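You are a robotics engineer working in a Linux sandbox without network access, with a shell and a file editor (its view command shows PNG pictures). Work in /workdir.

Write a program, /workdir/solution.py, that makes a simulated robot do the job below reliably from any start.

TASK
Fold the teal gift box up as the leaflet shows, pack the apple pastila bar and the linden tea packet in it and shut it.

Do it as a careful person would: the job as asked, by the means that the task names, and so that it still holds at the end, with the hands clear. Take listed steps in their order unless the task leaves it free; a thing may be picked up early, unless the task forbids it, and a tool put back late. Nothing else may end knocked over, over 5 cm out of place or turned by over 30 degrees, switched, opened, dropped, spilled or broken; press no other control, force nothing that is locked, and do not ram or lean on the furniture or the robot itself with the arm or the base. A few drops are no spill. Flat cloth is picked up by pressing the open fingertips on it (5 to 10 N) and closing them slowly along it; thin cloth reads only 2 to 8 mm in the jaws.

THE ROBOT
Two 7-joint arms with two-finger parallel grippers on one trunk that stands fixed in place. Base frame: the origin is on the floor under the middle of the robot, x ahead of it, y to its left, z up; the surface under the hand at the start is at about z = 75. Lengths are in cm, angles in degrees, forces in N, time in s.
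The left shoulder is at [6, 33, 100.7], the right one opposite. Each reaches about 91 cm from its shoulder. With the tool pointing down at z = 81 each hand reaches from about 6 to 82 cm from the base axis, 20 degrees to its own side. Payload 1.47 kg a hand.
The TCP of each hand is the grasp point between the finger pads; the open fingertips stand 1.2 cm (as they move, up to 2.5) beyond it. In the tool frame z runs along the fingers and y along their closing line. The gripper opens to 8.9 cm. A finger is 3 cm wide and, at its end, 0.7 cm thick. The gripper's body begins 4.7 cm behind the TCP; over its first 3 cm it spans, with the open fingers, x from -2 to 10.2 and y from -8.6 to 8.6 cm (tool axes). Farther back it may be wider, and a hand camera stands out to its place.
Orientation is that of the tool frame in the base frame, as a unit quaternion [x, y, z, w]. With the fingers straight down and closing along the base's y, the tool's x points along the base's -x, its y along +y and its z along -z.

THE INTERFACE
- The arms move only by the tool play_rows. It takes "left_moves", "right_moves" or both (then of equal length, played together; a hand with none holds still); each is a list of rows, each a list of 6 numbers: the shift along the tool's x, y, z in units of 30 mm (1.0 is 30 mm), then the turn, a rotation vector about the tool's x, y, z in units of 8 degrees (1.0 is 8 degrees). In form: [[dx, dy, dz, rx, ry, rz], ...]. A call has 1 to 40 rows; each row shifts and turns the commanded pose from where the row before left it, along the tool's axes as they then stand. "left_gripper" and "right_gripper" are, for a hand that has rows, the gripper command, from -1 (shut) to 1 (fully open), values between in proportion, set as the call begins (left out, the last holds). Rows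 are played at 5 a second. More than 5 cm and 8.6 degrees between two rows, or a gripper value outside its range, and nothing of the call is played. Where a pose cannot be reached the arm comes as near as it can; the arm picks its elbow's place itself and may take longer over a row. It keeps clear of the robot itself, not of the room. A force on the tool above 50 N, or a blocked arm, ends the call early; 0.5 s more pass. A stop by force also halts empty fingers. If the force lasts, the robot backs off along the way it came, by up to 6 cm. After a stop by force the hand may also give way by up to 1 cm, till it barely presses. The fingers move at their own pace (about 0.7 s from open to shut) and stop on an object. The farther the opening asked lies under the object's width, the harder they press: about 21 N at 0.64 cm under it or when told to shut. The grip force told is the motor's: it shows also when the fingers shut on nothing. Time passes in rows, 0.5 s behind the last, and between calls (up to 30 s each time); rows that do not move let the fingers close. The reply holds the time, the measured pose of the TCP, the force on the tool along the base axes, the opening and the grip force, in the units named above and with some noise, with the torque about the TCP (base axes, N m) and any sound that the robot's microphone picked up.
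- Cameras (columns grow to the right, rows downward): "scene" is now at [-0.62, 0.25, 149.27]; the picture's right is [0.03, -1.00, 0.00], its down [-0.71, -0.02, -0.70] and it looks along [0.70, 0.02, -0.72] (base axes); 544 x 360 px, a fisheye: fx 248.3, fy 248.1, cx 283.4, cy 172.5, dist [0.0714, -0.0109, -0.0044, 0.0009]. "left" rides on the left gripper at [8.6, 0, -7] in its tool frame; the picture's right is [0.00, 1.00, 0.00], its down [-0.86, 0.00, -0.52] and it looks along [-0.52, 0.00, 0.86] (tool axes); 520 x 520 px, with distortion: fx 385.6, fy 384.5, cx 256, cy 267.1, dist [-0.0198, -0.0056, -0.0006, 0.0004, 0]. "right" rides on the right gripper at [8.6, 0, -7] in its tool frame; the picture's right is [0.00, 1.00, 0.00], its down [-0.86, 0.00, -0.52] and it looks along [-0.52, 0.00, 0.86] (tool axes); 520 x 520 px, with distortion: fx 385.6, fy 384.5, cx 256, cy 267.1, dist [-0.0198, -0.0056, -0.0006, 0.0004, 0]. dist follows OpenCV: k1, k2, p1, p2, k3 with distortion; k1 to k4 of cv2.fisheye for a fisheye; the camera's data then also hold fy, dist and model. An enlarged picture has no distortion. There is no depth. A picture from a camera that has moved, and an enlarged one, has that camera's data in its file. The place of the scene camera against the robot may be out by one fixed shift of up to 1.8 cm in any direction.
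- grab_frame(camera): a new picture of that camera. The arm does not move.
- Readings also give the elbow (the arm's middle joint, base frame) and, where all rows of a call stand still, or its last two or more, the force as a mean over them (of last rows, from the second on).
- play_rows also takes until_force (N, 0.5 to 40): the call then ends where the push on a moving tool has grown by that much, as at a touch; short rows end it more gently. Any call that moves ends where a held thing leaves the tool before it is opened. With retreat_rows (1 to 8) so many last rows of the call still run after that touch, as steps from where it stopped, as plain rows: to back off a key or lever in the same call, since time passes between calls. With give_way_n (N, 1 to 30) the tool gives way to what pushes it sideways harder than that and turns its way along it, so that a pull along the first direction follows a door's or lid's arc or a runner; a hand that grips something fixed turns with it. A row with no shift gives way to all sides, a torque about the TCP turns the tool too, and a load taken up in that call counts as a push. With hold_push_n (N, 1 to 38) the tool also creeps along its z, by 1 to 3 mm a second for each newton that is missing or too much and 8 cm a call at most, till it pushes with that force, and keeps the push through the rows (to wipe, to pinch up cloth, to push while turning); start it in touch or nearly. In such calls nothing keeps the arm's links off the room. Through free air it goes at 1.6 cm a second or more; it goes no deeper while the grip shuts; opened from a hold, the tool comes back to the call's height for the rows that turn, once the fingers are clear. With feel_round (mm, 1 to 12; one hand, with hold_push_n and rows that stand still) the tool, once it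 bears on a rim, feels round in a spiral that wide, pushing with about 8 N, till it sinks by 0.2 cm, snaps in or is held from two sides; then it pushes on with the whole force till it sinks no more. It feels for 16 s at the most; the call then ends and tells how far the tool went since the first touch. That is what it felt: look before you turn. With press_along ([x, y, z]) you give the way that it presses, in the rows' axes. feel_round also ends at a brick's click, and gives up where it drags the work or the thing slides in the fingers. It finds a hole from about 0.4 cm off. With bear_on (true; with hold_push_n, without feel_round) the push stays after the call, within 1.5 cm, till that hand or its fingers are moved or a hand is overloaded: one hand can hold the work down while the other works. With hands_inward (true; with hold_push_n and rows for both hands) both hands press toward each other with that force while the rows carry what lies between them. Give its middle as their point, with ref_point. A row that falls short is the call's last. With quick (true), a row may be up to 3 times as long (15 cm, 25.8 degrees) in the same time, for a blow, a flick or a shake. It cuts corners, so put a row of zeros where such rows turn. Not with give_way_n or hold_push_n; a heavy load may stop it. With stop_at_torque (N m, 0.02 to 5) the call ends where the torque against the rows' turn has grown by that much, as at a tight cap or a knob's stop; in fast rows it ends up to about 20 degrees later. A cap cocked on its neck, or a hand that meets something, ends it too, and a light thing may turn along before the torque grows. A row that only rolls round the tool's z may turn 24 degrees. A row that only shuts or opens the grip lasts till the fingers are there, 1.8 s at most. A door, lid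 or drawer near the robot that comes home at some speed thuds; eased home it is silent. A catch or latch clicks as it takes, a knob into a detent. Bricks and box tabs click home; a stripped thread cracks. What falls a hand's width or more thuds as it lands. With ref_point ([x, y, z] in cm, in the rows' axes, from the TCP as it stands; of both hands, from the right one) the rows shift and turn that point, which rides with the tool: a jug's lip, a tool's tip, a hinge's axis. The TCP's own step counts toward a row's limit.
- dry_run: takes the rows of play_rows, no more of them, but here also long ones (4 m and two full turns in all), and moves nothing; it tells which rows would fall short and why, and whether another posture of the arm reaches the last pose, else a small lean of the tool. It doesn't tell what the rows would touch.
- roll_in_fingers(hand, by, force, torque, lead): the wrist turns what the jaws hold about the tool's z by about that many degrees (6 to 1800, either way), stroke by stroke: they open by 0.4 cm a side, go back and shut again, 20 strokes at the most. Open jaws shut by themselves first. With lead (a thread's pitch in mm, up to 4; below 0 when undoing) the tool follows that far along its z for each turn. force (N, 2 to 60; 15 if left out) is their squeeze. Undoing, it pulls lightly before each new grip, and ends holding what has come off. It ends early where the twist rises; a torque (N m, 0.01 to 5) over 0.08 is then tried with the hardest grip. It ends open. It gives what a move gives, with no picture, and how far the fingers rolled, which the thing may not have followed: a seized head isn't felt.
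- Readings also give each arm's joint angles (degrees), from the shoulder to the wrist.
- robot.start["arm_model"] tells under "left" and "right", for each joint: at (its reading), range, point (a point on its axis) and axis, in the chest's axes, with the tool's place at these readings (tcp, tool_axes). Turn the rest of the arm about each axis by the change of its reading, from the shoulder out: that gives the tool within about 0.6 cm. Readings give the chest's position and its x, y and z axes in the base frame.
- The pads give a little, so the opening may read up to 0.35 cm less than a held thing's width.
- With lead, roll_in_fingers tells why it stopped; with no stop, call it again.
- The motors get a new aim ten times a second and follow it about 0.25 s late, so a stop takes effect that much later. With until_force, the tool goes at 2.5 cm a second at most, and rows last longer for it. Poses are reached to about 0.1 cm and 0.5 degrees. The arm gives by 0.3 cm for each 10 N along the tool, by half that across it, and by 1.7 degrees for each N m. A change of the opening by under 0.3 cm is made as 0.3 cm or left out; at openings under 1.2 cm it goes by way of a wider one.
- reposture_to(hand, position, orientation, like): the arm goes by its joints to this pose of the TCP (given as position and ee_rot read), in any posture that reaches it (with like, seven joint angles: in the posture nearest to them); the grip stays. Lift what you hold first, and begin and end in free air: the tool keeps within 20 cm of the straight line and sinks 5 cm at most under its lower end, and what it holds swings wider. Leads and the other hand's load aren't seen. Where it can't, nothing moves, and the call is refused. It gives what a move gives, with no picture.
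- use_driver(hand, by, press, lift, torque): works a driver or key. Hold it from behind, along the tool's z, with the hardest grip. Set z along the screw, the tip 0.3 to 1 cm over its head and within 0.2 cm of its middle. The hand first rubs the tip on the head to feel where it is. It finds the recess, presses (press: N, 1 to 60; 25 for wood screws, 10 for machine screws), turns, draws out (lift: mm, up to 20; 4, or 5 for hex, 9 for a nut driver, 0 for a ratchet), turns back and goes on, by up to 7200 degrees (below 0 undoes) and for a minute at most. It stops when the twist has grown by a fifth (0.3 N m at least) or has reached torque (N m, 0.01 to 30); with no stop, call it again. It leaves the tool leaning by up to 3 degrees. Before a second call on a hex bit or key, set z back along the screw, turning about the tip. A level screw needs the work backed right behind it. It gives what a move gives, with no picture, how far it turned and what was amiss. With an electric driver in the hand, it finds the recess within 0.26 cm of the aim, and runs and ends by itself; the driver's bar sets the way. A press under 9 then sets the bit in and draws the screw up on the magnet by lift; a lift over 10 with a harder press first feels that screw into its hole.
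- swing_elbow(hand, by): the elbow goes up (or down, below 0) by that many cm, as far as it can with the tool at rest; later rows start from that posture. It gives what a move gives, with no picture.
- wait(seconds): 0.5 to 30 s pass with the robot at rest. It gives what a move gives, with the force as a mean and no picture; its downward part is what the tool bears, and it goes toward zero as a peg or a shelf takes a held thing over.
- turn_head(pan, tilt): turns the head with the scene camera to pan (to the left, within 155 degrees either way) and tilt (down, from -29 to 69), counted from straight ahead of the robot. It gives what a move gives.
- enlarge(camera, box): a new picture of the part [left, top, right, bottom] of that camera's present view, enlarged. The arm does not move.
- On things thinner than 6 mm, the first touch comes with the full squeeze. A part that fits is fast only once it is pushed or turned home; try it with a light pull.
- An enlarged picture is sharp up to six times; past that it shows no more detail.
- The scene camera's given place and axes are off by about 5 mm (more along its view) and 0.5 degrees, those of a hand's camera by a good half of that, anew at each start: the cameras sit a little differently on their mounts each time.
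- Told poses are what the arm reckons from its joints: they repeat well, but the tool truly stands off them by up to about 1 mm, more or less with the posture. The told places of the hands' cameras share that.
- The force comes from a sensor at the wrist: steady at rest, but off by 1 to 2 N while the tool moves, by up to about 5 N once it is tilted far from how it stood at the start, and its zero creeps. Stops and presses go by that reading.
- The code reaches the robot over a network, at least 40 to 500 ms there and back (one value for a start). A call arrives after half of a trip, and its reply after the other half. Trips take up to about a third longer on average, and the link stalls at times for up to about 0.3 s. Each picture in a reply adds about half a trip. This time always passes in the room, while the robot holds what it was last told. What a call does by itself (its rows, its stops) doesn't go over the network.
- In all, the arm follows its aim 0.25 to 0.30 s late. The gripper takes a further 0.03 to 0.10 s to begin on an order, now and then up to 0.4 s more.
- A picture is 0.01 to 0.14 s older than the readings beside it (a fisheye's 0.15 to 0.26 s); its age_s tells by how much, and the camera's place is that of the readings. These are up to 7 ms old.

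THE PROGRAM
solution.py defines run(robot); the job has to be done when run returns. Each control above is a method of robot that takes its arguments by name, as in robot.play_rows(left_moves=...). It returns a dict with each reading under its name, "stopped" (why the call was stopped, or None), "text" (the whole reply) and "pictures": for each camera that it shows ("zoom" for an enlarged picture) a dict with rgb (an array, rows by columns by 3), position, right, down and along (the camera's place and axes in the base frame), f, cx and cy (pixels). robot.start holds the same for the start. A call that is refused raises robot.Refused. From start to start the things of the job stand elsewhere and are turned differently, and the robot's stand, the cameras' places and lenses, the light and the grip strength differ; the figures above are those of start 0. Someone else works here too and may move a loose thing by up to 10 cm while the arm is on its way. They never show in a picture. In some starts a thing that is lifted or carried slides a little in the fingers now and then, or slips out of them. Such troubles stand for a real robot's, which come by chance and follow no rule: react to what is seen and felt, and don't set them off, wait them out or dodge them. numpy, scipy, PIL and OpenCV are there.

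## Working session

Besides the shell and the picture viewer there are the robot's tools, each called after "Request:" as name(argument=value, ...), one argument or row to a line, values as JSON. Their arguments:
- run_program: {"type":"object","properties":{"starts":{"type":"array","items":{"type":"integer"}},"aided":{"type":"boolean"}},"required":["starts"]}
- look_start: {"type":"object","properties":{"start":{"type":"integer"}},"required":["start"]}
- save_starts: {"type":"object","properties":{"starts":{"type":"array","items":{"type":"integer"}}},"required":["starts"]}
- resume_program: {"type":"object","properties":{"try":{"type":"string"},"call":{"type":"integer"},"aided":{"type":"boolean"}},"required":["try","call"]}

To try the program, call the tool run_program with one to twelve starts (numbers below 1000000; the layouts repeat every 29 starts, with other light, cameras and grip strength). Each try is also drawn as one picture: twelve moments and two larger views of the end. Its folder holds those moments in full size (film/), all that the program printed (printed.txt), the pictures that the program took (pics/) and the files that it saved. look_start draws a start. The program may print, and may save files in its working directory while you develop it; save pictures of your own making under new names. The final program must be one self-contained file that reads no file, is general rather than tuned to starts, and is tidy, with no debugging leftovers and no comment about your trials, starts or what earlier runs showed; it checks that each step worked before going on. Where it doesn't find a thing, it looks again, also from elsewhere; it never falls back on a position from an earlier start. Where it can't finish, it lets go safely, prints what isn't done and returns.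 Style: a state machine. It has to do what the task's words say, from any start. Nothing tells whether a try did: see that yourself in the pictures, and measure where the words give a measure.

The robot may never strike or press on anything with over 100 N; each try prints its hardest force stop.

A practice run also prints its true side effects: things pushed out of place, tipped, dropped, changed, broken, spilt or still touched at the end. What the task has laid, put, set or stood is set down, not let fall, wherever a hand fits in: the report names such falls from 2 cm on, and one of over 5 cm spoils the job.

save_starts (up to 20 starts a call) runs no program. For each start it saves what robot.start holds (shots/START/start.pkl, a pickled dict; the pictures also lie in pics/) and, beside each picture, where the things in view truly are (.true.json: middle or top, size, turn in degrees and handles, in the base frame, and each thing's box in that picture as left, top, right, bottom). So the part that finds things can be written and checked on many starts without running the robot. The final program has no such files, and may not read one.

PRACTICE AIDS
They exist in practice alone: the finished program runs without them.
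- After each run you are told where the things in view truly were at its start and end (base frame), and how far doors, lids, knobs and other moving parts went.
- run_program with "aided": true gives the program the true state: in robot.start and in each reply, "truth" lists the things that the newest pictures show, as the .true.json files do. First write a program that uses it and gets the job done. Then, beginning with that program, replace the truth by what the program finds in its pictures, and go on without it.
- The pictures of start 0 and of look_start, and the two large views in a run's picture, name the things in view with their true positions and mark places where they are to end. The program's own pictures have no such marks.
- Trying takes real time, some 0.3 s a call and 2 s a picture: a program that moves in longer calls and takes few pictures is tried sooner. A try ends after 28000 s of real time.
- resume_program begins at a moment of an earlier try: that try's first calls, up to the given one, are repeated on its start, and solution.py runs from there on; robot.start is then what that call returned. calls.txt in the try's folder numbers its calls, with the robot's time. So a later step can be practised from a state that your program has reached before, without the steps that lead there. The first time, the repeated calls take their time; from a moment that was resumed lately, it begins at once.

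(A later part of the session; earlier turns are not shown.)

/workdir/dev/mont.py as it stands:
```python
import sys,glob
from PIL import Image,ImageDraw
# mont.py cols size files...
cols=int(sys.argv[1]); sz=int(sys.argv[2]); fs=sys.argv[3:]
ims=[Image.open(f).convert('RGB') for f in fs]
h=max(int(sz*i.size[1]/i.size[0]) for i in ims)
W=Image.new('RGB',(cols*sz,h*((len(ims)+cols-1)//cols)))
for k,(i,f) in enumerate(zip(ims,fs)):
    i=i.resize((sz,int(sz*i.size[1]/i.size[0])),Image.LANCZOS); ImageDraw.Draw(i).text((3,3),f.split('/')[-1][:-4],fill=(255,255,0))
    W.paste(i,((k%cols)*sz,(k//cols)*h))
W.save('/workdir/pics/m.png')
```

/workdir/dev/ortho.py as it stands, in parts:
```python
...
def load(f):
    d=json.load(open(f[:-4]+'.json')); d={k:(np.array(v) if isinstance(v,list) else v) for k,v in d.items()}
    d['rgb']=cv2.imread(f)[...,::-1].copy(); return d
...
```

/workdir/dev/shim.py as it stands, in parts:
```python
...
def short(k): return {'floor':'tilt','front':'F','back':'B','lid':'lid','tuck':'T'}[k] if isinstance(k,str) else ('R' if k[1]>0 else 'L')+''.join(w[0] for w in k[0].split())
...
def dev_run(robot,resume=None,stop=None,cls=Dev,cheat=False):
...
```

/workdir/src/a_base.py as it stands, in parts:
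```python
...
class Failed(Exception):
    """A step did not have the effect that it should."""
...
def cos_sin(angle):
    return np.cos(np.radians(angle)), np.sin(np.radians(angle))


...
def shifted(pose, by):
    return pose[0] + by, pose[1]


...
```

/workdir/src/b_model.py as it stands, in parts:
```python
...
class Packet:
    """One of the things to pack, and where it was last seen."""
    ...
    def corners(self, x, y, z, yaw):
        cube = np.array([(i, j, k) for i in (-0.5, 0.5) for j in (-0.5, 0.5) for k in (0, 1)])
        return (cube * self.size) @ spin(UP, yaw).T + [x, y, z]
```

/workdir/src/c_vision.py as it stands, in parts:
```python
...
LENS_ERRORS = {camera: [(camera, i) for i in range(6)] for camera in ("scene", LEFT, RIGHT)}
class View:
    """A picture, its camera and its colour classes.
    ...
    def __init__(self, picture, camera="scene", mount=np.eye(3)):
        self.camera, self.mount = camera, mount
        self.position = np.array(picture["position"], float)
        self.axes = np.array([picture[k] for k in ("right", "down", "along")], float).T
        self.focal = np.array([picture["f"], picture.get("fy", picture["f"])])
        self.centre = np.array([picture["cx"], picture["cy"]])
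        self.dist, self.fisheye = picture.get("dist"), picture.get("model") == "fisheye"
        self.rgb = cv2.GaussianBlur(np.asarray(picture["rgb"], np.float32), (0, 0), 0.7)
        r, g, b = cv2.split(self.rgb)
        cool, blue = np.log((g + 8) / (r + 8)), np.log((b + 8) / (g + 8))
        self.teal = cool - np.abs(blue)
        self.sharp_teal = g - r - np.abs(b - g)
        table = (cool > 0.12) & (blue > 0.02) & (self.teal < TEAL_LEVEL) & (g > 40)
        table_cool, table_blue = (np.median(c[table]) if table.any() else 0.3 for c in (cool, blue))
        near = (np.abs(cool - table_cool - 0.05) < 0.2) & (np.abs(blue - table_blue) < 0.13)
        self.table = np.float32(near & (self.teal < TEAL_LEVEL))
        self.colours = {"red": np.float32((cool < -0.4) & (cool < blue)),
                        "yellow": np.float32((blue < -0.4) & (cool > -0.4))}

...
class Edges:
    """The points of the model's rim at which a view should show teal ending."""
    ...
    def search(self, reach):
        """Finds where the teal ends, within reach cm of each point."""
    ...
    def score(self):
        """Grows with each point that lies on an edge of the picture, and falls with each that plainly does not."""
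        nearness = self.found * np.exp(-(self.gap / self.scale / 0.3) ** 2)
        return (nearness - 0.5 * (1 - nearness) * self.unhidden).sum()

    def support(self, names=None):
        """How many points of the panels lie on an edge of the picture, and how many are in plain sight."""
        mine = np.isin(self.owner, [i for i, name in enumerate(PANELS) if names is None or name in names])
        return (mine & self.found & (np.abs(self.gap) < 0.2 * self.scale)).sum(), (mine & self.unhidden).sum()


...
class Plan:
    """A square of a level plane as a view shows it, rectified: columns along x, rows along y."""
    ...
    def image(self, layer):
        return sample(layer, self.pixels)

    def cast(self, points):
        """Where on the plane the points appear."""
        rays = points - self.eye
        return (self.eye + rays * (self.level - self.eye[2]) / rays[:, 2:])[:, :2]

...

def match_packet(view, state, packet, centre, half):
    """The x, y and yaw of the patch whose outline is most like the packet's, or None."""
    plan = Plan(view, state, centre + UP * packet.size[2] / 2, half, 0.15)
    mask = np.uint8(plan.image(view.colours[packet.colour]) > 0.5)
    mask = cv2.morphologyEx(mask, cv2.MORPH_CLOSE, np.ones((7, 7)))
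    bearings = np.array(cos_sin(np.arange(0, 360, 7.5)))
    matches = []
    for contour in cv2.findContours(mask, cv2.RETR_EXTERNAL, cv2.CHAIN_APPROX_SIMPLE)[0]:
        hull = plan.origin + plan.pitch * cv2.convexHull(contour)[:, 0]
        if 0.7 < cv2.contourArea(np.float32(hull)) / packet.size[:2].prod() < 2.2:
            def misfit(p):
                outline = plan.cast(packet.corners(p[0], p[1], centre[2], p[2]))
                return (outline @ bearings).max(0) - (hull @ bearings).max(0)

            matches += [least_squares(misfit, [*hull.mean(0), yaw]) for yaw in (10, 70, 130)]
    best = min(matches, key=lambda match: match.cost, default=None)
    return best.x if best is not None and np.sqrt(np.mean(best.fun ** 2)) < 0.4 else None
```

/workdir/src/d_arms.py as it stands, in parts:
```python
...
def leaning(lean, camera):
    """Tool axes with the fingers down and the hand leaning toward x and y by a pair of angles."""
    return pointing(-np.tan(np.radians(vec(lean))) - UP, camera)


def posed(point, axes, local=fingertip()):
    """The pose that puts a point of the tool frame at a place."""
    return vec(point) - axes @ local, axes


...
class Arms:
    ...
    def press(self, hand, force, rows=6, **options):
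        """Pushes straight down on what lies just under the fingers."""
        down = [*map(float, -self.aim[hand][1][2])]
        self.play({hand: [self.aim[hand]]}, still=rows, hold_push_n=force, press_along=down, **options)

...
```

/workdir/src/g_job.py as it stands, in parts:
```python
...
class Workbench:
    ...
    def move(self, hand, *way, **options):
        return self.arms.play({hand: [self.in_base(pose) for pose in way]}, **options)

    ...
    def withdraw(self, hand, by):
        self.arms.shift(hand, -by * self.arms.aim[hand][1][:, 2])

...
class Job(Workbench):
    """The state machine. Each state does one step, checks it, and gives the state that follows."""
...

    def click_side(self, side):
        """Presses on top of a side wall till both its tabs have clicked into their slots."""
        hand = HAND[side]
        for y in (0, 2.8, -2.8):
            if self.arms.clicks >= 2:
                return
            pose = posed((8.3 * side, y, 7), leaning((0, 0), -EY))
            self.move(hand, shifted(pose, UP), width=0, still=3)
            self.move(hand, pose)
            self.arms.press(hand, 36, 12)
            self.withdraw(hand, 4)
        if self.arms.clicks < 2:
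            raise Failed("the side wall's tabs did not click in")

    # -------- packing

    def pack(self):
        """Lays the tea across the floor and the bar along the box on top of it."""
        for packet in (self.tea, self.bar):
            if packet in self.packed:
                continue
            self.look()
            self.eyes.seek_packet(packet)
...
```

View /workdir/pics/m.png

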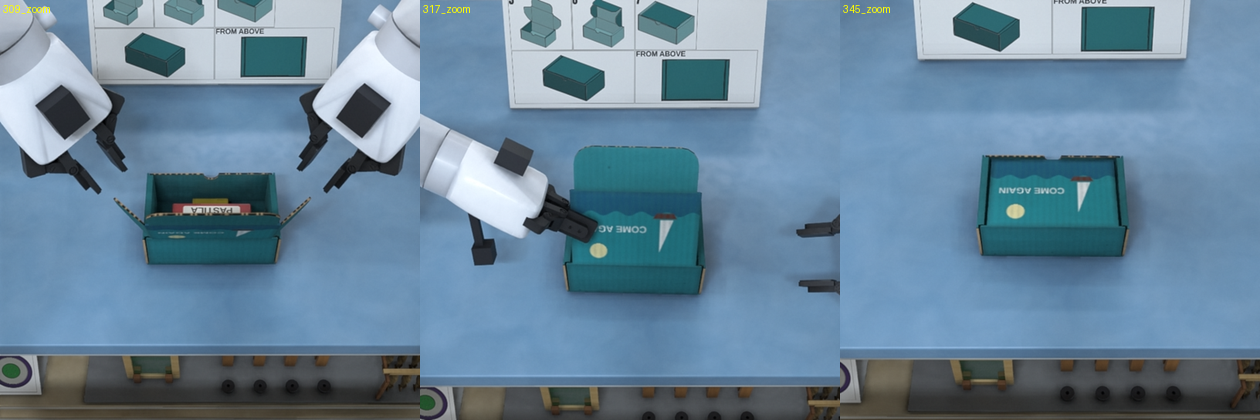

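```bash
cd /workdir && python - <<'E'
import json,glob
for i in range(20):
    f=glob.glob(f'shots/{i}/**/*scene*.true.json',recursive=True)[0]; T=json.load(open(f)); T=T if isinstance(T,list) else T.get('things',T)
    d={t['name']:t for t in T}
    g=lambda n:(lambda t:(*[round(v) for v in (t.get('centre') or t.get('middle'))[:2]],round(t['yaw'])))(d[n]) if n in d else None
    print(i,g('teal gift box'),'bar',g('apple pastila bar'),'tea',g('linden tea packet'),[ (n,g(n)[:2]) for n in d if 'gift' not in n and 'pastila' not in n and 'linden' not in n])
E
python - <<'E'
p='/workdir/src/g_job.py'; s=open(p).read()
a=s.index('    def click_side(self'); b=s.index('    # -------- packing')
s=s[:a]+'''    def click_side(self, side):
        """Presses on top of a side wall, till both its tabs have clicked into their slots."""
        hand = HAND[side]
        for y in (0, 2.8, -2.8):
            pose = posed((8.3 * side, y, 7), leaning((0, 0), -EY))
            self.move(hand, shifted(pose, UP), width=0, still=3)
            self.move(hand, pose)
            self.arms.press(hand, 36, 12)
            self.withdraw(hand, 4)
            if self.arms.clicks >= 2:
                return
        raise Failed("the side wall's tabs did not click in")

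'''+s[b:]
open(p,'w').write(s)
E
cat > solution.py <<'E'
import sys; sys.path.insert(0,'/workdir/dev')
from shim import *
def run(robot):
    Job.TRIES=1
    j=dev_run(robot)
E
```

```text
0 (56, 19, -66) bar (57, 50, -148) tea (55, -18, -65) [('scrap tray', (54, 80))]
1 (52, -4, -26) bar (50, 32, 104) tea (50, -38, -48) []
2 (61, 0, -158) bar (58, 39, -4) tea (61, -31, -19) []
3 (54, 4, -125) bar (59, 40, 145) tea (58, -24, -124) []
4 (59, 4, -74) bar (60, 35, 89) tea (58, -28, -129) []
5 (49, -1, -69) bar (53, 32, -88) tea (52, -36, 99) []
6 (54, -6, -119) bar (62, 33, -53) tea (62, -35, -3) []
7 (56, -6, -53) bar (56, 35, -159) tea (59, -29, -152) []
8 (56, 3, -69) bar (64, 36, -100) tea (60, -28, -97) []
9 (48, 14, -65) bar (54, 46, -127) tea (57, -14, -39) []
10 (51, 10, -113) bar (53, 36, 60) tea (56, -25, 138) []
11 (55, 4, -119) bar (55, 42, 71) tea (54, -23, -148) []
12 (61, 7, -123) bar (67, 43, 148) tea (65, -23, 59) [('scrap tray', (64, 80))]
13 (61, -6, -58) bar (63, 34, 134) tea (63, -36, -132) []
14 (58, 11, -96) bar (64, 38, -162) tea (59, -28, -98) [('scrap tray', (58, 74))]
15 (59, 17, -115) bar (60, 46, -80) tea (60, -21, -54) []
16 (55, -9, -34) bar (58, 23, 153) tea (55, -38, -153) []
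17 (52, -4, 12) bar (51, 32, -148) tea (53, -27, 124) []
18 (60, -4, -111) bar (67, 34, -128) tea (63, -32, 4) [('scrap tray', (64, 70))]
19 (66, -5, 122) bar (66, 26, 37) tea (67, -33, 69) []
```

Request:
run_program(
  starts=[19,15,2],
  aided=true,
)

```text
start 19: the program ran to its end; ended at 471 s after 223 calls; force stops 0; side effects: none; picture: runs/072_start19/film.png
truly, at the start (base frame, cm): teal gift box middle [66.4, -5.1, 75.1], turned 122.0 degrees; apple pastila bar middle [65.7, 26.4, 75.9], turned 37.0 degrees; teal gift box inside top [66.1, -5.4, 75.3], turned 122.0 degrees; linden tea packet middle [67.0, -33.4, 75.9], turned 69.0 degrees; teal gift box left lid wing middle [57.5, -22.7, 75.1], turned to 0.0 degrees (shut 90.0, open 0.0); teal gift box left back ear middle [65.2, -18.8, 75.1], turned to 0.0 degrees (shut 90.0, open 0.0); teal gift box lid middle [52.1, -14.2, 75.1], turned to -0.0 degrees (shut 90.0, open 0.0); teal gift box tuck flap middle [45.4, -18.5, 75.1], turned to -0.0 degrees (shut 90.0, open 0.0); teal gift box back wall middle [59.2, -9.7, 75.1], turned to -0.0 degrees (shut 90.0, open 0.0); teal gift box right inner wall middle [56.3, 10.8, 75.1], turned to 0.0 degrees (shut 90.0, open 0.0); teal gift box right wall top middle [58.1, 7.9, 75.1], turned to 0.0 degrees (shut 90.0, open 0.0); teal gift box left outer wall middle [72.9, -15.3, 75.1], turned to -0.0 degrees (shut 90.0, open 0.0); teal gift box left wall top middle [74.7, -18.2, 75.1], turned to 0.0 degrees (shut 90.0, open 0.0); teal gift box right back ear middle [53.5, -0.5, 75.1], turned to 0.0 degrees (shut 90.0, open 0.0); teal gift box left inner wall middle [76.6, -21.1, 75.1], turned to 0.0 degrees (shut 90.0, open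 0.0); teal gift box right outer wall middle [60.0, 5.0, 75.1], turned to -0.0 degrees (shut 90.0, open 0.0)
truly, at the end (base frame, cm): teal gift box middle [55.9, 0.5, 75.1], turned 90.0 degrees; apple pastila bar middle [66.8, 38.8, 75.9], turned 37.0 degrees; teal gift box inside top [55.5, 0.5, 75.3], turned 90.0 degrees; linden tea packet middle [58.2, -22.5, 75.9], turned 15.0 degrees; scrap tray middle [63.5, 64.5, 76.4], turned -90.0 degrees; teal gift box right lid wing middle [47.9, 10.6, 86.1], turned to 0.0 degrees (shut 90.0, open 0.0); teal gift box left lid wing middle [47.8, -9.4, 86.1], turned to 0.4 degrees (shut 90.0, open 0.0)
truly, parts that move: teal gift box left lid wing turns from 90 (shut) to 0 (open) degrees: 0 at the start, 0 to 0.5 on the way, 0.4 at the end; teal gift box left back ear turns from 90 (shut) to 0 (open) degrees: 0 at the start, -22.1 to 154.7 on the way, 89.5 at the end; teal gift box lid turns from 90 (shut) to 0 (open) degrees: -0 at the start, -54.1 to 3.8 on the way, -27.4 at the end; teal gift box tuck flap turns from 90 (shut) to 0 (open) degrees: -0 at the start, -0 to 1.9 on the way, 0.9 at the end; teal gift box back wall turns from 90 (shut) to 0 (open) degrees: -0 at the start, -0.1 to 144.4 on the way, 89.1 at the end; teal gift box right inner wall turns from 90 (shut) to 0 (open) degrees: 0 at the start, 0 to 110 on the way, 89.2 at the end; teal gift box right wall top turns from 90 (shut) to 0 (open) degrees: 0 at the start, 0 to 98.8 on the way, 90.1 at the end; teal gift box left outer wall turns from 90 (shut) to 0 (open) degrees: -0 at the start, -0 to 90.4 on the way, 89.6 at the end

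#0 survey t0: 
#13 make_room t24: w4.01 w4.01 
#27 raise_front t47: <28 a0.96 e-0.12,0.11,0.1> <30 a0.94 e-0.04,0.12,-0.4> <48 a0.91 e-0.03,0.09,-0.4> w0.31 <57 a0.94 e-0.05,0.04,-0.3> 
#58 crease_front t111: <59 a0.86 e-0.00,0.07,-0.4> <65 a0.95 e-0.07,0.06,-0.4 Lfe-8/-16> 
#65 raise_back t131: w0.27 <70 a0.95 e-0.06,0.05,-0.3> <73 a0.96 e-0.10,0.08,-0.2 tilt4.6/5> <83 a0.96 e-0.10,0.03,-0.5> 
#83 crease_back t171: [91 stop: stopped in row 3 (left hand): the held thing left the tool; the comman] <93 a0.92 e-0.04,0.09,-0.3> 
#93 turn_box t206: w0.27 <98 a0.61 e-0.01,0.46,-0.8 F85/88> <102 a0.93 e-0.04,-0.02,-0.4> 
#102 fold_ears t223: w0.27 <108 a0.89 e-0.05,-0.01,-0.3> <122 a0.80 e-0.08,0.03,-0.4> w0.27 <128 a0.78 e-0.04,-0.06,-0.6> <142 a0.84 e-0.05,-0.03,-0.3> 
#142 lock_sides t317: w0.31 <147 a0.77 e-0.08,-0.02,-0.2> w0.92 [176 heard click, click] <178 a0.86 e-0.12,-0.08,-0.6 lid-25/-27> w0.31 <184 a0.44 e0.13,-0.49,-0.3 tilt0.0/3> w0.92 [201 heard click, click] <209 a0.76 e0.05,-0.04,-0.2> 
#210 pack t450: <211 a0.74 e0.09,-0.03,-0.6> w5.13 [219 stop: stopped in row 10 (right hand): the held thing left the tool; the comm] w4.79 Trouble in packing: the right hand does not hold the linden tea packet.
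Not done: packing, folding the lid's wings, shutting the lid.
real 1414s

start 15: the program ran to its end; ended at 710 s after 295 calls; force stops 0; side effects: none; picture: runs/072_start15/film.png
truly, at the start (base frame, cm): teal gift box middle [59.2, 17.2, 75.1], turned -115.0 degrees; apple pastila bar middle [60.2, 45.5, 75.9], turned -80.0 degrees; teal gift box inside top [59.5, 17.1, 75.3], turned -115.0 degrees; linden tea packet middle [60.5, -21.2, 75.9], turned -54.0 degrees; teal gift box left front ear middle [56.2, 30.7, 75.1], turned to -0.0 degrees (shut 90.0, open 0.0); teal gift box front wall middle [51.5, 20.9, 75.1], turned to 0.0 degrees (shut 90.0, open 0.0); teal gift box right front ear middle [46.9, 11.0, 75.1], turned to -0.0 degrees (shut 90.0, open 0.0); teal gift box left outer wall middle [64.3, 28.1, 75.1], turned to -0.0 degrees (shut 90.0, open 0.0); teal gift box left wall top middle [65.8, 31.2, 75.1], turned to 0.0 degrees (shut 90.0, open 0.0); teal gift box left inner wall middle [67.3, 34.3, 75.1], turned to 0.0 degrees (shut 90.0, open 0.0); teal gift box right outer wall middle [54.0, 6.4, 75.1], turned to -0.0 degrees (shut 90.0, open 0.0); teal gift box left back ear middle [71.4, 23.5, 75.1], turned to 0.0 degrees (shut 90.0, open 0.0); teal gift box right wall top middle [52.6, 3.2, 75.1], turned to 0.0 degrees (shut 90.0, open 0.0); teal gift box back wall middle [66.9, 13.6, 75.1], turned to -0.0 degrees (shut 90.0, open 0.0); teal gift box right inner wall middle [51.1, 0.2, 75.1], turned to 0.0 degrees (shut 90.0, open 0.0); teal gift box right back ear middle [62.1, 3.8, 75.1], turned to 0.0 degrees (shut 90.0, open 0.0)
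truly, at the end (base frame, cm): teal gift box middle [48.8, 0.1, 75.1], turned 89.0 degrees; apple pastila bar middle [49.0, 0.0, 78.0], turned 88.0 degrees
truly, parts that move: teal gift box left front ear turns from 90 (shut) to 0 (open) degrees: -0 at the start, -34.8 to 155.2 on the way, 89.5 at the end; teal gift box front wall turns from 90 (shut) to 0 (open) degrees: 0 at the start, 0 to 150.2 on the way, 89.2 at the end; teal gift box right front ear turns from 90 (shut) to 0 (open) degrees: -0 at the start, -34.8 to 150.1 on the way, 89.5 at the end; teal gift box left outer wall turns from 90 (shut) to 0 (open) degrees: -0 at the start, -0 to 90.4 on the way, 89.6 at the end; teal gift box left wall top turns from 90 (shut) to 0 (open) degrees: 0 at the start, 0 to 99.4 on the way, 93.2 at the end; teal gift box left inner wall turns from 90 (shut) to 0 (open) degrees: 0 at the start, 0 to 109 on the way, 86.1 at the end; teal gift box right outer wall turns from 90 (shut) to 0 (open) degrees: -0 at the start, -0 to 90.4 on the way, 89.6 at the end; teal gift box left back ear turns from 90 (shut) to 0 (open) degrees: 0 at the start, -24.4 to 156.8 on the way, 89.5 at the end

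#0 survey t0: 
#13 make_room t28: w5.17 w5.17 w4.01 w4.01 
#38 raise_front t74: <39 a0.98 e0.04,-0.23,-0.5> <41 a0.96 e0.09,-0.23,0.0> <62 a0.90 e0.09,-0.22,-0.2> w0.29 <71 a0.94 e0.09,-0.21,-0.1> 
#72 crease_front t150: <73 a0.82 e0.21,-0.05,-0.1> <79 a0.81 e0.20,-0.07,-0.2 Lfe-8/-17> 
#79 raise_back t172: w0.29 <84 a0.85 e0.19,-0.12,-0.1> <87 a0.87 e0.10,0.00,-0.3 tilt5.8/6> <97 a0.87 e0.17,-0.12,0.0> 
#97 crease_back t215: [105 stop: stopped in row 3 (left hand): the held thing left the tool; the comman] <107 a0.87 e0.23,-0.06,0.1 Lbe-8/-11> 
#107 turn_box t254: w0.29 <112 a0.49 e0.24,0.42,-0.6 F84/88> <116 a0.70 e0.08,0.19,0.0 B81/75> 
#116 fold_ears t273: w0.29 <122 a0.67 e0.09,0.20,-0.2> <136 a0.69 e0.10,0.23,-0.2 Lbe89/91> w0.32 <142 a0.64 e0.07,0.19,-0.1> <156 a0.69 e0.08,0.19,-0.2 Rfe89/86> 
#156 lock_sides t374: w0.29 <161 a0.59 e0.08,0.19,-0.2> w0.91 [184 heard click, click] <192 a0.66 e0.20,0.27,0.2> w0.32 <198 a0.54 e0.23,-0.16,-0.1 tilt0.0/3> w0.91 [221 heard click, click] <223 a0.58 e0.18,0.16,-0.1> 
#224 pack t522: <225 a0.65 e0.15,0.18,-0.1> w5.17 w5.17 w5.17 <239 a0.63 e0.16,0.15,-0.2> w4.01 w4.01 w4.01 
#252 fold_wings t594: <253 a0.62 e-0.06,0.14,-0.1> w0.29 w0.32 <261 a0.76 e-0.01,0.19,-0.4 lid-21/-24> w0.8 w0.8 
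#268 shut_lid t643: <269 a0.81 e0.01,0.11,1.3 lid25/22> [286 stop: stopped in row 7 (right hand): the held thing left the tool; the comma] <295 a0.68 e-0.04,0.69,-0.5> The box is folded, packed and shut.
real 2037s

start 2: the program ran to its end; ended at 690 s after 342 calls; force stops 0; side effects: none; picture: runs/072_start2/film.png
truly, at the start (base frame, cm): teal gift box middle [60.7, -0.2, 75.1], turned -158.0 degrees; apple pastila bar middle [58.5, 39.1, 75.9], turned -4.0 degrees; teal gift box inside top [60.9, -0.6, 75.3], turned -158.0 degrees; linden tea packet middle [60.8, -31.4, 75.9], turned -19.0 degrees; teal gift box right lid wing middle [57.9, -19.7, 75.1], turned to 0.0 degrees (shut 90.0, open 0.0); teal gift box right back ear middle [53.9, -12.1, 75.1], turned to 0.0 degrees (shut 90.0, open 0.0); teal gift box right inner wall middle [43.2, -7.4, 75.1], turned to 0.0 degrees (shut 90.0, open 0.0); teal gift box right wall top middle [46.4, -6.1, 75.1], turned to 0.0 degrees (shut 90.0, open 0.0); teal gift box lid middle [67.2, -15.9, 75.1], turned to -0.0 degrees (shut 90.0, open 0.0); teal gift box right outer wall middle [49.6, -4.8, 75.1], turned to -0.0 degrees (shut 90.0, open 0.0); teal gift box tuck flap middle [70.2, -23.3, 75.1], turned to -0.0 degrees (shut 90.0, open 0.0); teal gift box back wall middle [64.0, -8.1, 75.1], turned to -0.0 degrees (shut 90.0, open 0.0); teal gift box right front ear middle [47.4, 3.4, 75.1], turned to -0.0 degrees (shut 90.0, open 0.0); teal gift box front wall middle [57.5, 7.7, 75.1], turned to 0.0 degrees (shut 90.0, open 0.0); teal gift box left lid wing middle [76.4, -12.1, 75.1], turned to 0.0 degrees (shut 90.0, open 0.0); teal gift box left back ear middle [74.0, -3.8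, 75.1], turned to 0.0 degrees (shut 90.0, open 0.0)
truly, at the end (base frame, cm): teal gift box middle [50.2, -0.8, 75.1], turned 88.0 degrees; apple pastila bar middle [50.3, -1.2, 78.0], turned 87.0 degrees; scrap tray middle [58.5, 69.5, 76.4], turned -90.0 degrees
truly, parts that move: teal gift box right lid wing turns from 90 (shut) to 0 (open) degrees: 0 at the start, -0.1 to 172 on the way, 103.3 at the end; teal gift box right back ear turns from 90 (shut) to 0 (open) degrees: 0 at the start, -27.9 to 155.8 on the way, 89.5 at the end; teal gift box right inner wall turns from 90 (shut) to 0 (open) degrees: 0 at the start, 0 to 109.8 on the way, 90.3 at the end; teal gift box right wall top turns from 90 (shut) to 0 (open) degrees: 0 at the start, 0 to 98.7 on the way, 89 at the end; teal gift box lid turns from 90 (shut) to 0 (open) degrees: -0 at the start, -57.4 to 91.3 on the way, 91.3 at the end; teal gift box right outer wall turns from 90 (shut) to 0 (open) degrees: -0 at the start, -0.3 to 90.5 on the way, 89.6 at the end; teal gift box tuck flap turns from 90 (shut) to 0 (open) degrees: -0 at the start, -0 to 115.2 on the way, 88.3 at the end; teal gift box back wall turns from 90 (shut) to 0 (open) degrees: -0 at the start, -0.2 to 146.8 on the way, 91.2 at the end

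#0 survey t0: 
#13 make_room t25: w5.15 w5.12 w4.0 w4.0 
#60 raise_front t92: <61 a0.97 e0.07,0.08,0.2> <63 a0.94 e0.02,0.05,-0.3> <83 a0.92 e0.09,0.04,-0.2> w0.28 <92 a0.88 e0.05,0.10,-0.3> 
#93 crease_front t153: <94 a0.93 e-0.01,0.03,-0.3> <100 a0.89 e-0.04,0.10,-0.2 Lfe-8/-14> 
#100 raise_back t175: w0.28 <105 a0.91 e-0.03,0.05,-0.2> <108 a0.93 e-0.13,0.10,-0.3 tilt4.9/5> <118 a0.90 e-0.10,0.04,-0.2> 
#118 crease_back t213: [126 stop: stopped in row 3 (left hand): the held thing left the tool; the comman] <128 a0.90 e-0.01,0.06,-0.2 Lbe-8/-13> 
#128 turn_box t248: w0.28 <133 a0.59 e0.05,0.44,-0.6 F85/88> <137 a0.75 e-0.04,-0.05,-0.2 lid-34/-30> 
#137 fold_ears t265: w0.28 <143 a0.72 e-0.07,0.01,0.1> <157 a0.72 e-0.06,0.04,-0.2> w0.28 <163 a0.73 e-0.08,0.09,-0.1> <177 a0.78 e-0.05,0.01,-0.3> 
#177 lock_sides t359: w0.31 <182 a0.74 e-0.06,0.01,-0.5> w0.92 [211 heard click, click] <213 a0.76 e-0.12,0.03,-0.0 B90/88 lid-34/-30> w0.31 <219 a0.53 e0.02,-0.47,-0.0 tilt0.0/3> w0.92 [242 heard click, click] <244 a0.61 e0.06,-0.04,-0.2 lid-34/-30> 
#245 pack t491: <246 a0.62 e0.11,0.00,0.3> w5.12 w5.12 w5.12 <274 a0.62 e0.09,-0.01,0.3> w4.0 w4.0 w4.0 
#299 fold_wings t584: <300 a0.63 e-0.13,0.00,0.3> w0.28 w0.31 <308 a0.64 e0.05,0.03,-0.3 lid-30/-26> w0.76 w0.84 
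#315 shut_lid t630: <316 a0.90 e-0.03,0.32,-0.0 lid27/22> [333 stop: stopped in row 7 (right hand): the held thing left the tool; the comma] <342 a0.82 e-0.13,0.56,-1.1> The box is folded, packed and shut.
real 1954s
```

```bash
cd /workdir; for r in 19 15 2; do ls -l --time-style=full-iso runs/072_start$r/job_000* runs/072_start$r/looks.pkl | cut -c30-; done; python dev/mont.py 3 420 $(ls runs/072_start15/pics/*zoom.png | tail -1) $(ls runs/072_start2/pics/*zoom.png | tail -1) $(ls runs/072_start19/pics/*right.png | tail -1); sed -n '210,225p' runs/072_start19/calls.txt | tr '\n' ';'; sed -n '245,275p' runs/072_start2/calls.txt | tr '\n' ';'
```

```text
7144 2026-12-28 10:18:10.825315112 +0000 runs/072_start19/job_000_survey.pkl
1455 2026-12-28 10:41:44.978247344 +0000 runs/072_start19/looks.pkl
7150 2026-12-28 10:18:10.664152607 +0000 runs/072_start15/job_000_survey.pkl
5790 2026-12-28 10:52:07.890219370 +0000 runs/072_start15/looks.pkl
7147 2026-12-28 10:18:10.673136212 +0000 runs/072_start2/job_000_survey.pkl
5754 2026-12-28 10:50:45.074223089 +0000 runs/072_start2/looks.pkl
210 450.0 s play_rows;211 450.1 s enlarge;212 450.4 s enlarge;213 453.6 s play_rows;214 453.7 s grab_frame;215 455.6 s play_rows;216 457.5 s play_rows;217 459.4 s play_rows;218 460.7 s play_rows;219 463.4 s play_rows;220 464.2 s play_rows;221 465.9 s play_rows;222 467.6 s play_rows;223 470.5 s play_rows;245 490.7 s play_rows;246 490.9 s enlarge;247 491.3 s enlarge;248 494.4 s play_rows;249 494.6 s grab_frame;250 497.1 s play_rows;251 497.2 s grab_frame;252 499.4 s play_rows;253 499.5 s grab_frame;254 501.9 s play_rows;255 502.1 s grab_frame;256 504.3 s play_rows;257 504.4 s grab_frame;258 506.8 s play_rows;259 507.0 s grab_frame;260 509.2 s play_rows;261 509.4 s grab_frame;262 511.8 s play_rows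;263 511.9 s grab_frame;264 514.7 s play_rows;265 516.6 s play_rows;266 519.0 s play_rows;267 520.3 s play_rows;268 522.2 s play_rows;269 525.4 s play_rows;270 532.9 s play_rows;271 534.6 s play_rows;272 536.7 s play_rows;273 540.2 s play_rows;274 540.3 s enlarge;275 540.7 s enlarge;
```

View /workdir/pics/m.png

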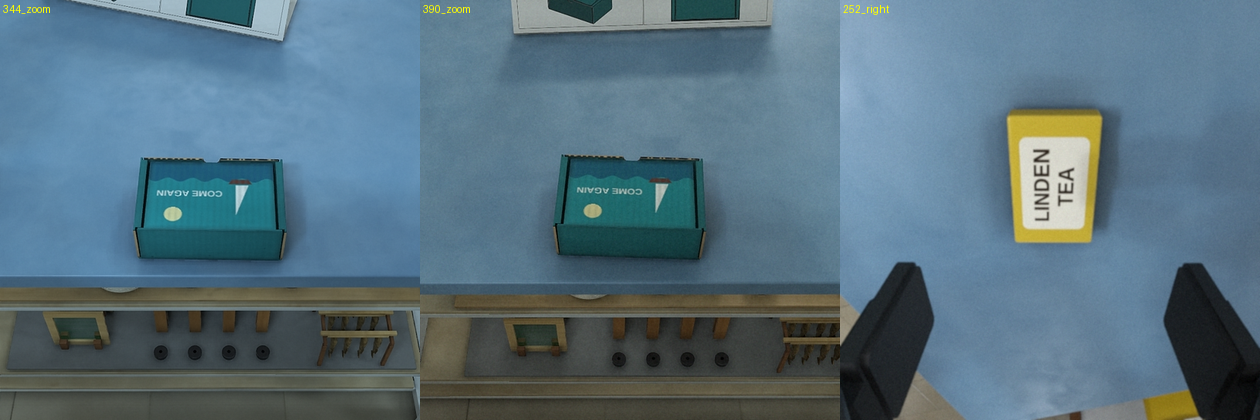

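```bash
cd /workdir && ls runs/072_start2/pics | grep -E "(left|right).png" | tr '\n' ' '; python dev/mont.py 4 320 $(ls runs/072_start2/pics/*{left,right}.png | sort | sed -n '4,7p;20,21p;28,29p')
```

```text
000_left.png 000_right.png 008_right.png 011_right.png 013_right.png 020_right.png 023_right.png 025_right.png 027_right.png 030_right.png 032_right.png 035_right.png 037_right.png 052_left.png 055_left.png 057_left.png 059_left.png 062_left.png 291_right.png 293_right.png 295_right.png 297_right.png 299_right.png 301_right.png 303_right.png 305_right.png 320_left.png 322_left.png 324_left.png 327_left.png 329_left.png 331_left.png 333_left.png 
```

View /workdir/pics/m.png

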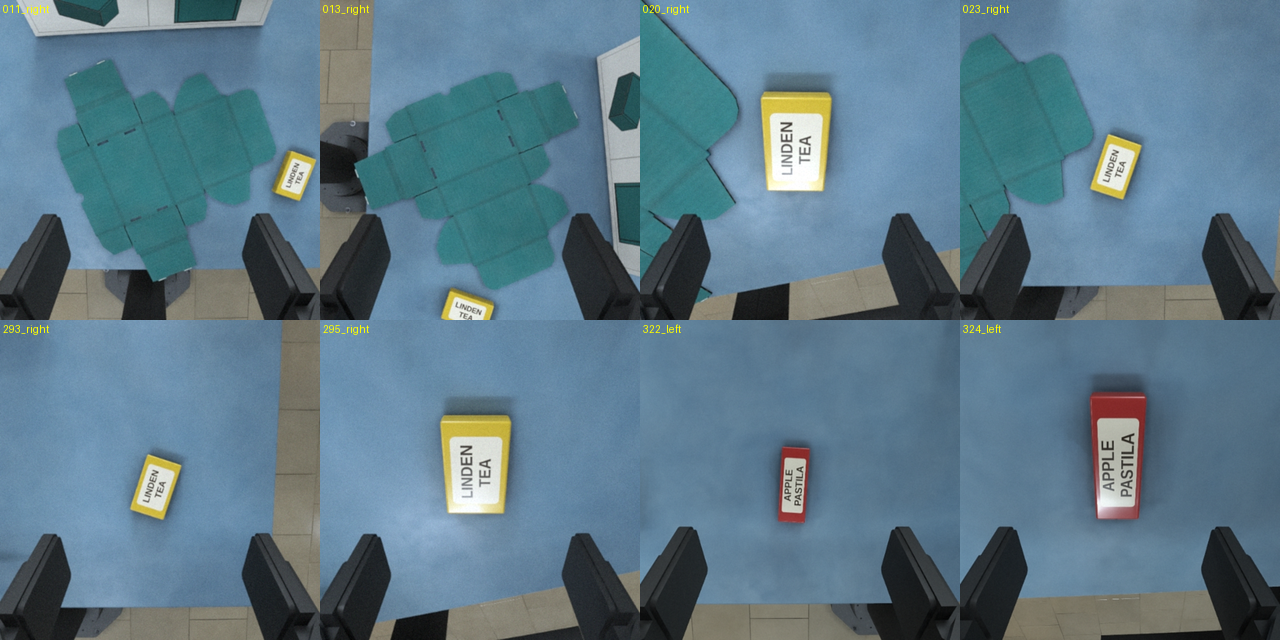

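```bash
cd /workdir && cat dev/vis.py; cat > /tmp/t1.py <<'E'
import sys,json,glob; sys.path.insert(0,'/workdir/dev')
from shim import *
def load(f):
    d=json.load(open(f[:-4]+'.json')); d['rgb']=cv2.imread(f)[...,::-1].copy(); return d
st=dict.fromkeys([*PANELS,*sum(LENS_ERRORS.values(),[]),'yaw'],0.)
ims=[]
for f,pk in(('020_right',Packet('t','yellow',(8.5,5.2,1.8))),('324_left',Packet('b','red',(11,4,1.8)))):
    d=load(f'runs/072_start2/pics/{f}.png'); v=View(d,f[4:]); print(d.keys())
    c=v.position+v.axes[:,2]*(75-v.position[2])/v.axes[2,2]
    print(match_packet(v,st,pk,c,20))
    ims.append(np.hstack([d['rgb'][120:360,140:380,::-1],np.uint8(v.colours[pk.colour][120:360,140:380,None]*[255,255,255])]))
    col=256; 
    for r in range(285,335,5): print(r,d['rgb'][r,col],end=';')
cv2.imwrite('pics/m.png',np.hstack(ims))
E
python /tmp/t1.py
```

```text
import sys,pickle,time
for f in('a_base','b_model','c_vision'): exec(open(f'/workdir/src/{f}.py').read())
np.set_printoptions(precision=2,suppress=True,linewidth=200)
def state0(x,y,yaw,z=75.): return {**{k:0. for k in PANELS if k!='floor'},**{k:0. for v in LENS_ERRORS.values() for k in v},'x':x,'y':y,'z':z,'yaw':yaw}
def overlay(v,st,S=1.5):
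    e=Edges(v,st).search(.4); im=cv2.resize(np.uint8(v.rgb[...,::-1]),None,fx=S,fy=S,interpolation=cv2.INTER_CUBIC)
    for p,f,g,u in zip(e.pixels,e.found,e.gap,e.unhidden):
        cv2.circle(im,tuple(int(round((c+.5)*S-.5)) for c in p),1,(0,255,0) if f and abs(g)<.2*e.scale else (0,0,255) if u else (255,0,255),-1)
    return im
def grid(ims,cols,size=520,file='/workdir/pics/m.png'):
    ims=[cv2.resize(i,(size,size)) for i in ims]
    while len(ims)%cols: ims.append(ims[0]*0)
    cv2.imwrite(file,np.vstack([np.hstack(ims[i:i+cols]) for i in range(0,len(ims),cols)]))
dict_keys(['position', 'right', 'down', 'along', 'f', 'cx', 'cy', 'fy', 'dist', 'model', 'age_s', 'rgb'])
None
285 [255 255 255];290 [255 255 255];295 [251 252 248];300 [255 255 255];305 [255 255 255];310 [156 158 142];315 [121 144 167];320 [130 154 177];325 [127 157 178];330 [120 151 173];dict_keys(['position', 'right', 'down', 'along', 'f', 'cx', 'cy', 'fy', 'dist', 'model', 'age_s', 'rgb'])
[61.08 40.08 -2.35]
285 [203 209 203];290 [210 216 212];295 [216 223 219];300 [217 224 221];305 [172 134 141];310 [162 114 121];315 [158 104 110];320 [156  99 102];325 [ 72  87 102];330 [ 77  99 118];
```

View /workdir/pics/m.png

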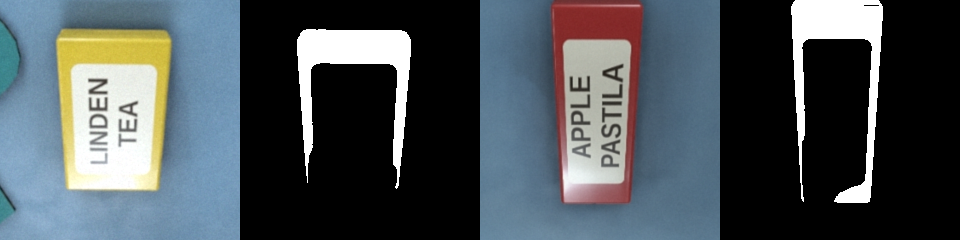

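```bash
cd /workdir && python - <<'E'
p='src/c_vision.py'; s=open(p).read()
s=s.replace('''        self.colours = {"red"''','''        self.pale = np.float32((cool + blue < table_cool + table_blue - 0.25) & (g > 80))
        self.colours = {"red"''')
a=s.index('def match_packet(')
s=s[:a]+'''def match_packet(view, state, packet, centre, half):
    """The x, y and yaw of the patch whose outline is most like the packet's, or None.

    Patches are tried in the packet's colour alone, and together with its label and any glare.
    """
    plan = Plan(view, state, centre + UP * packet.size[2] / 2, half, 0.15)
    coloured, pale = (plan.image(layer) > 0.5 for layer in (view.colours[packet.colour], view.pale))
    bearings, area = np.array(cos_sin(np.arange(0, 360, 7.5))), packet.size[:2].prod() / plan.pitch ** 2

    def misfit(p, hull):
        outline = plan.cast(packet.corners(p[0], p[1], centre[2], p[2]))
        return (outline @ bearings).max(0) - (hull @ bearings).max(0)

    matches = []
    for mask in (coloured, coloured | pale):
        count, labels = cv2.connectedComponents(cv2.morphologyEx(np.uint8(mask), cv2.MORPH_CLOSE, np.ones((7, 7))))
        for label in np.flatnonzero(np.bincount(labels[coloured], minlength=count) > 0.15 * area):
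            cells = cv2.convexHull(np.argwhere(labels.T == label))[:, 0]
            if 0.7 < cv2.contourArea(cells) / area < 2.2:
                hull = plan.origin + plan.pitch * cells
                matches += [least_squares(misfit, [*hull.mean(0), yaw], args=[hull]) for yaw in (10, 70, 130)]
    best = min(matches, key=lambda match: match.cost, default=None)
    return best.x if best is not None and np.sqrt(np.mean(best.fun ** 2)) < 0.4 else None
'''
open(p,'w').write(s)
E
cat > /tmp/t2.py <<'E'
import sys,json,glob,time; sys.path.insert(0,'/workdir/dev')
from shim import *
def load(f):
    d=json.load(open(f[:-4]+'.json')); d['rgb']=cv2.imread(f)[...,::-1].copy(); return d
st=dict.fromkeys([*PANELS,*sum(LENS_ERRORS.values(),[]),'yaw'],0.)
P=(Packet('t','yellow',(8.5,5.2,1.8)),Packet('b','red',(11,4,1.8)))
for run in('072_start2','072_start15','072_start19'):
  print(run)
  for f in sorted(glob.glob(f'runs/{run}/pics/*[lr][ei][fg]*t.png'))[5:]:
    d=load(f); h=f.split('_')[-1][:-4]; v=View(d,h)
    c=v.position+v.axes[:,2]*(75-v.position[2])/v.axes[2,2]; t=time.time()
    print(f[-13:-4],match_packet(v,st,P[h=='left'],c,20),f'{time.time()-t:.2f}',end=' | ')
E
python /tmp/t2.py
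```

```text
072_start2
020_right [ 60.5  -31.18 161.26] 0.03 | 023_right [ 60.42 -31.2  -18.54] 0.02 | 025_right [ 60.45 -31.16 161.1 ] 0.02 | 027_right [ 60.45 -31.24 -18.4 ] 0.02 | 030_right [ 60.43 -31.19 -18.45] 0.03 | 032_right [ 60.45 -31.23 -18.43] 0.02 | 035_right [ 60.46 -31.18 -19.18] 0.02 | 037_right [ 60.43 -31.22 161.43] 0.02 | /052_left [ 58.56  39.33 175.58] 0.02 | /055_left [ 58.6   39.38 175.76] 0.02 | /057_left [ 58.54  39.32 175.38] 0.02 | /059_left [ 58.48  39.36 175.55] 0.02 | /062_left [58.49 39.33 -4.68] 0.02 | 291_right [ 60.72 -38.81 161.98] 0.02 | 293_right [ 60.7  -38.9  -17.65] 0.02 | 295_right [ 60.77 -38.81 -18.16] 0.02 | 297_right [ 60.71 -38.89 161.95] 0.02 | 299_right [ 60.75 -38.8  -18.44] 0.02 | 301_right [ 60.71 -38.87 -18.37] 0.02 | 303_right [ 60.75 -38.8  -18.28] 0.03 | 305_right [ 60.67 -38.86 -18.25] 0.02 | /320_left [ 60.83  40.28 175.78] 0.02 | /322_left [60.81 40.37 -3.41] 0.02 | /324_left [ 60.81  40.24 176.11] 0.02 | /327_left [ 60.87  40.33 176.14] 0.02 | /329_left [60.77 40.28 -4.04] 0.02 | /331_left [60.76 40.31 -4.07] 0.02 | /333_left [ 60.77  40.3  175.73] 0.02 | 072_start15
021_right [ 60.22 -20.87 125.3 ] 0.02 | /037_left [60.25 45.52 99.83] 0.02 | 271_right [ 63.78 -26.79 125.33] 0.02 | /286_left [60.23 48.1  99.41] 0.02 | 072_start19
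/021_left [65.95 26.4  36.98] 0.02 | 252_right [ 67.24 -32.98  68.89] 0.02 | 
```

```bash
cd /workdir && cat > /tmp/t3.py <<'E'
import sys,json,glob,time; sys.path.insert(0,'/workdir/dev')
from shim import *
ims=[]
for run in('072_start2','072_start15','072_start19'):
    L=pickle.load(open(f'runs/{run}/looks.pkl','rb'))
    for n,pic,prior,(folds,slack),res,T in L[12:17]:
        v=View(pic); out=[]
        for k in [(a,s) for a in('front ear','back ear') for s in(1,-1)]:
            sc=[Edges(v,{**res,k:a}).search(.6).score() for a in (-8,30,60,89)]
            sup=Edges(v,{**res,k:-8}).search(.4).support([k])
            out.append(f"{short(k)}{T.get(k,999):.0f}:{np.round(np.array(sc[:3])-sc[3]).astype(int)}{sup[0]}/{sup[1]}")
        print(n,*out)
        if run=='072_start2': ims.append(pic['rgb'][...,::-1])
cv2.imwrite('pics/m.png',np.hstack([cv2.resize(i,(420,420)) for i in ims[::2]]))
E
python /tmp/t3.py
```

```text
143 Rfe-14:[ 3 -7 -6]6/15 Lfe-10:[15 -7 -7]16/18 Rbe-13:[ 0 -4  0]0/0 Lbe-13:[ 0 -4  0]0/0
157 Rfe-14:[ 8 -6 -5]11/18 Lfe89:[-17 -15 -14]0/18 Rbe-13:[ 0 -4  0]0/0 Lbe89:[ 0 -4  0]0/0
163 Rfe-14:[ 9 -6 -5]12/18 Lfe89:[-13 -12 -12]0/15 Rbe-13:[ 0 -4  0]0/0 Lbe89:[ 0 -4  0]0/0
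177 Rfe90:[-20 -17 -16]0/18 Lfe89:[-18 -15 -13]0/18 Rbe90:[-4 -4  0]2/9 Lbe89:[-3 -4  0]2/7
182 Rfe999:[-20 -17 -15]0/18 Lfe89:[ 1  2 -4]0/3 Rbe999:[-3 -4  0]2/9 Lbe89:[-3 -4  0]2/8
122 Rfe-16:[-5 -7 -8]0/18 Lfe-12:[ 8 -7 -7]14/18 Rbe-11:[-7 -4  0]3/15 Lbe-11:[-7 -4  0]3/15
136 Rfe-16:[-1 -8 -8]3/18 Lfe89:[-17 -15 -13]0/18 Rbe-11:[ 1 -4  0]3/15 Lbe91:[ 1 -4  0]2/15
142 Rfe-16:[-2 -8 -9]3/18 Lfe89:[-14 -12 -11]0/18 Rbe-11:[ 1 -4  0]3/15 Lbe91:[ 1 -4  0]3/16
156 Rfe86:[-15 -12  -9]0/18 Lfe89:[-16 -14 -12]0/18 Rbe90:[-1 -4  0]3/16 Lbe91:[-2 -3  0]3/16
161 Rfe999:[-14 -12 -11]0/18 Lfe90:[ 2  3 -3]0/9 Rbe999:[-1 -4  0]3/16 Lbe90:[-1 -4  0]2/16
108 Rfe-15:[ 0 -9 -9]2/15 Lfe-11:[14 -5 -6]15/18 Rbe-9:[ 8 -4  0]12/16 Lbe-9:[12 -4  0]14/17
122 Rfe-15:[ 4 -8 -8]5/18 Lfe90:[-18 -17 -15]0/18 Rbe-9:[11 -4  0]12/14 Lbe89:[-8 -4  0]3/15
128 Rfe-15:[ 3 -8 -7]6/18 Lfe90:[-15 -14 -13]0/16 Rbe-9:[10 -4  0]11/13 Lbe89:[-9 -3  0]2/14
142 Rfe90:[-19 -17 -15]0/18 Lfe90:[-19 -17 -15]0/18 Rbe88:[-9 -4  0]3/16 Lbe89:[-9 -4  0]2/15
147 Rfe999:[-19 -17 -15]0/18 Lfe89:[ 0 -1 -4]0/7 Rbe999:[-11  -4   0]2/16 Lbe90:[-10  -4   0]2/15
```

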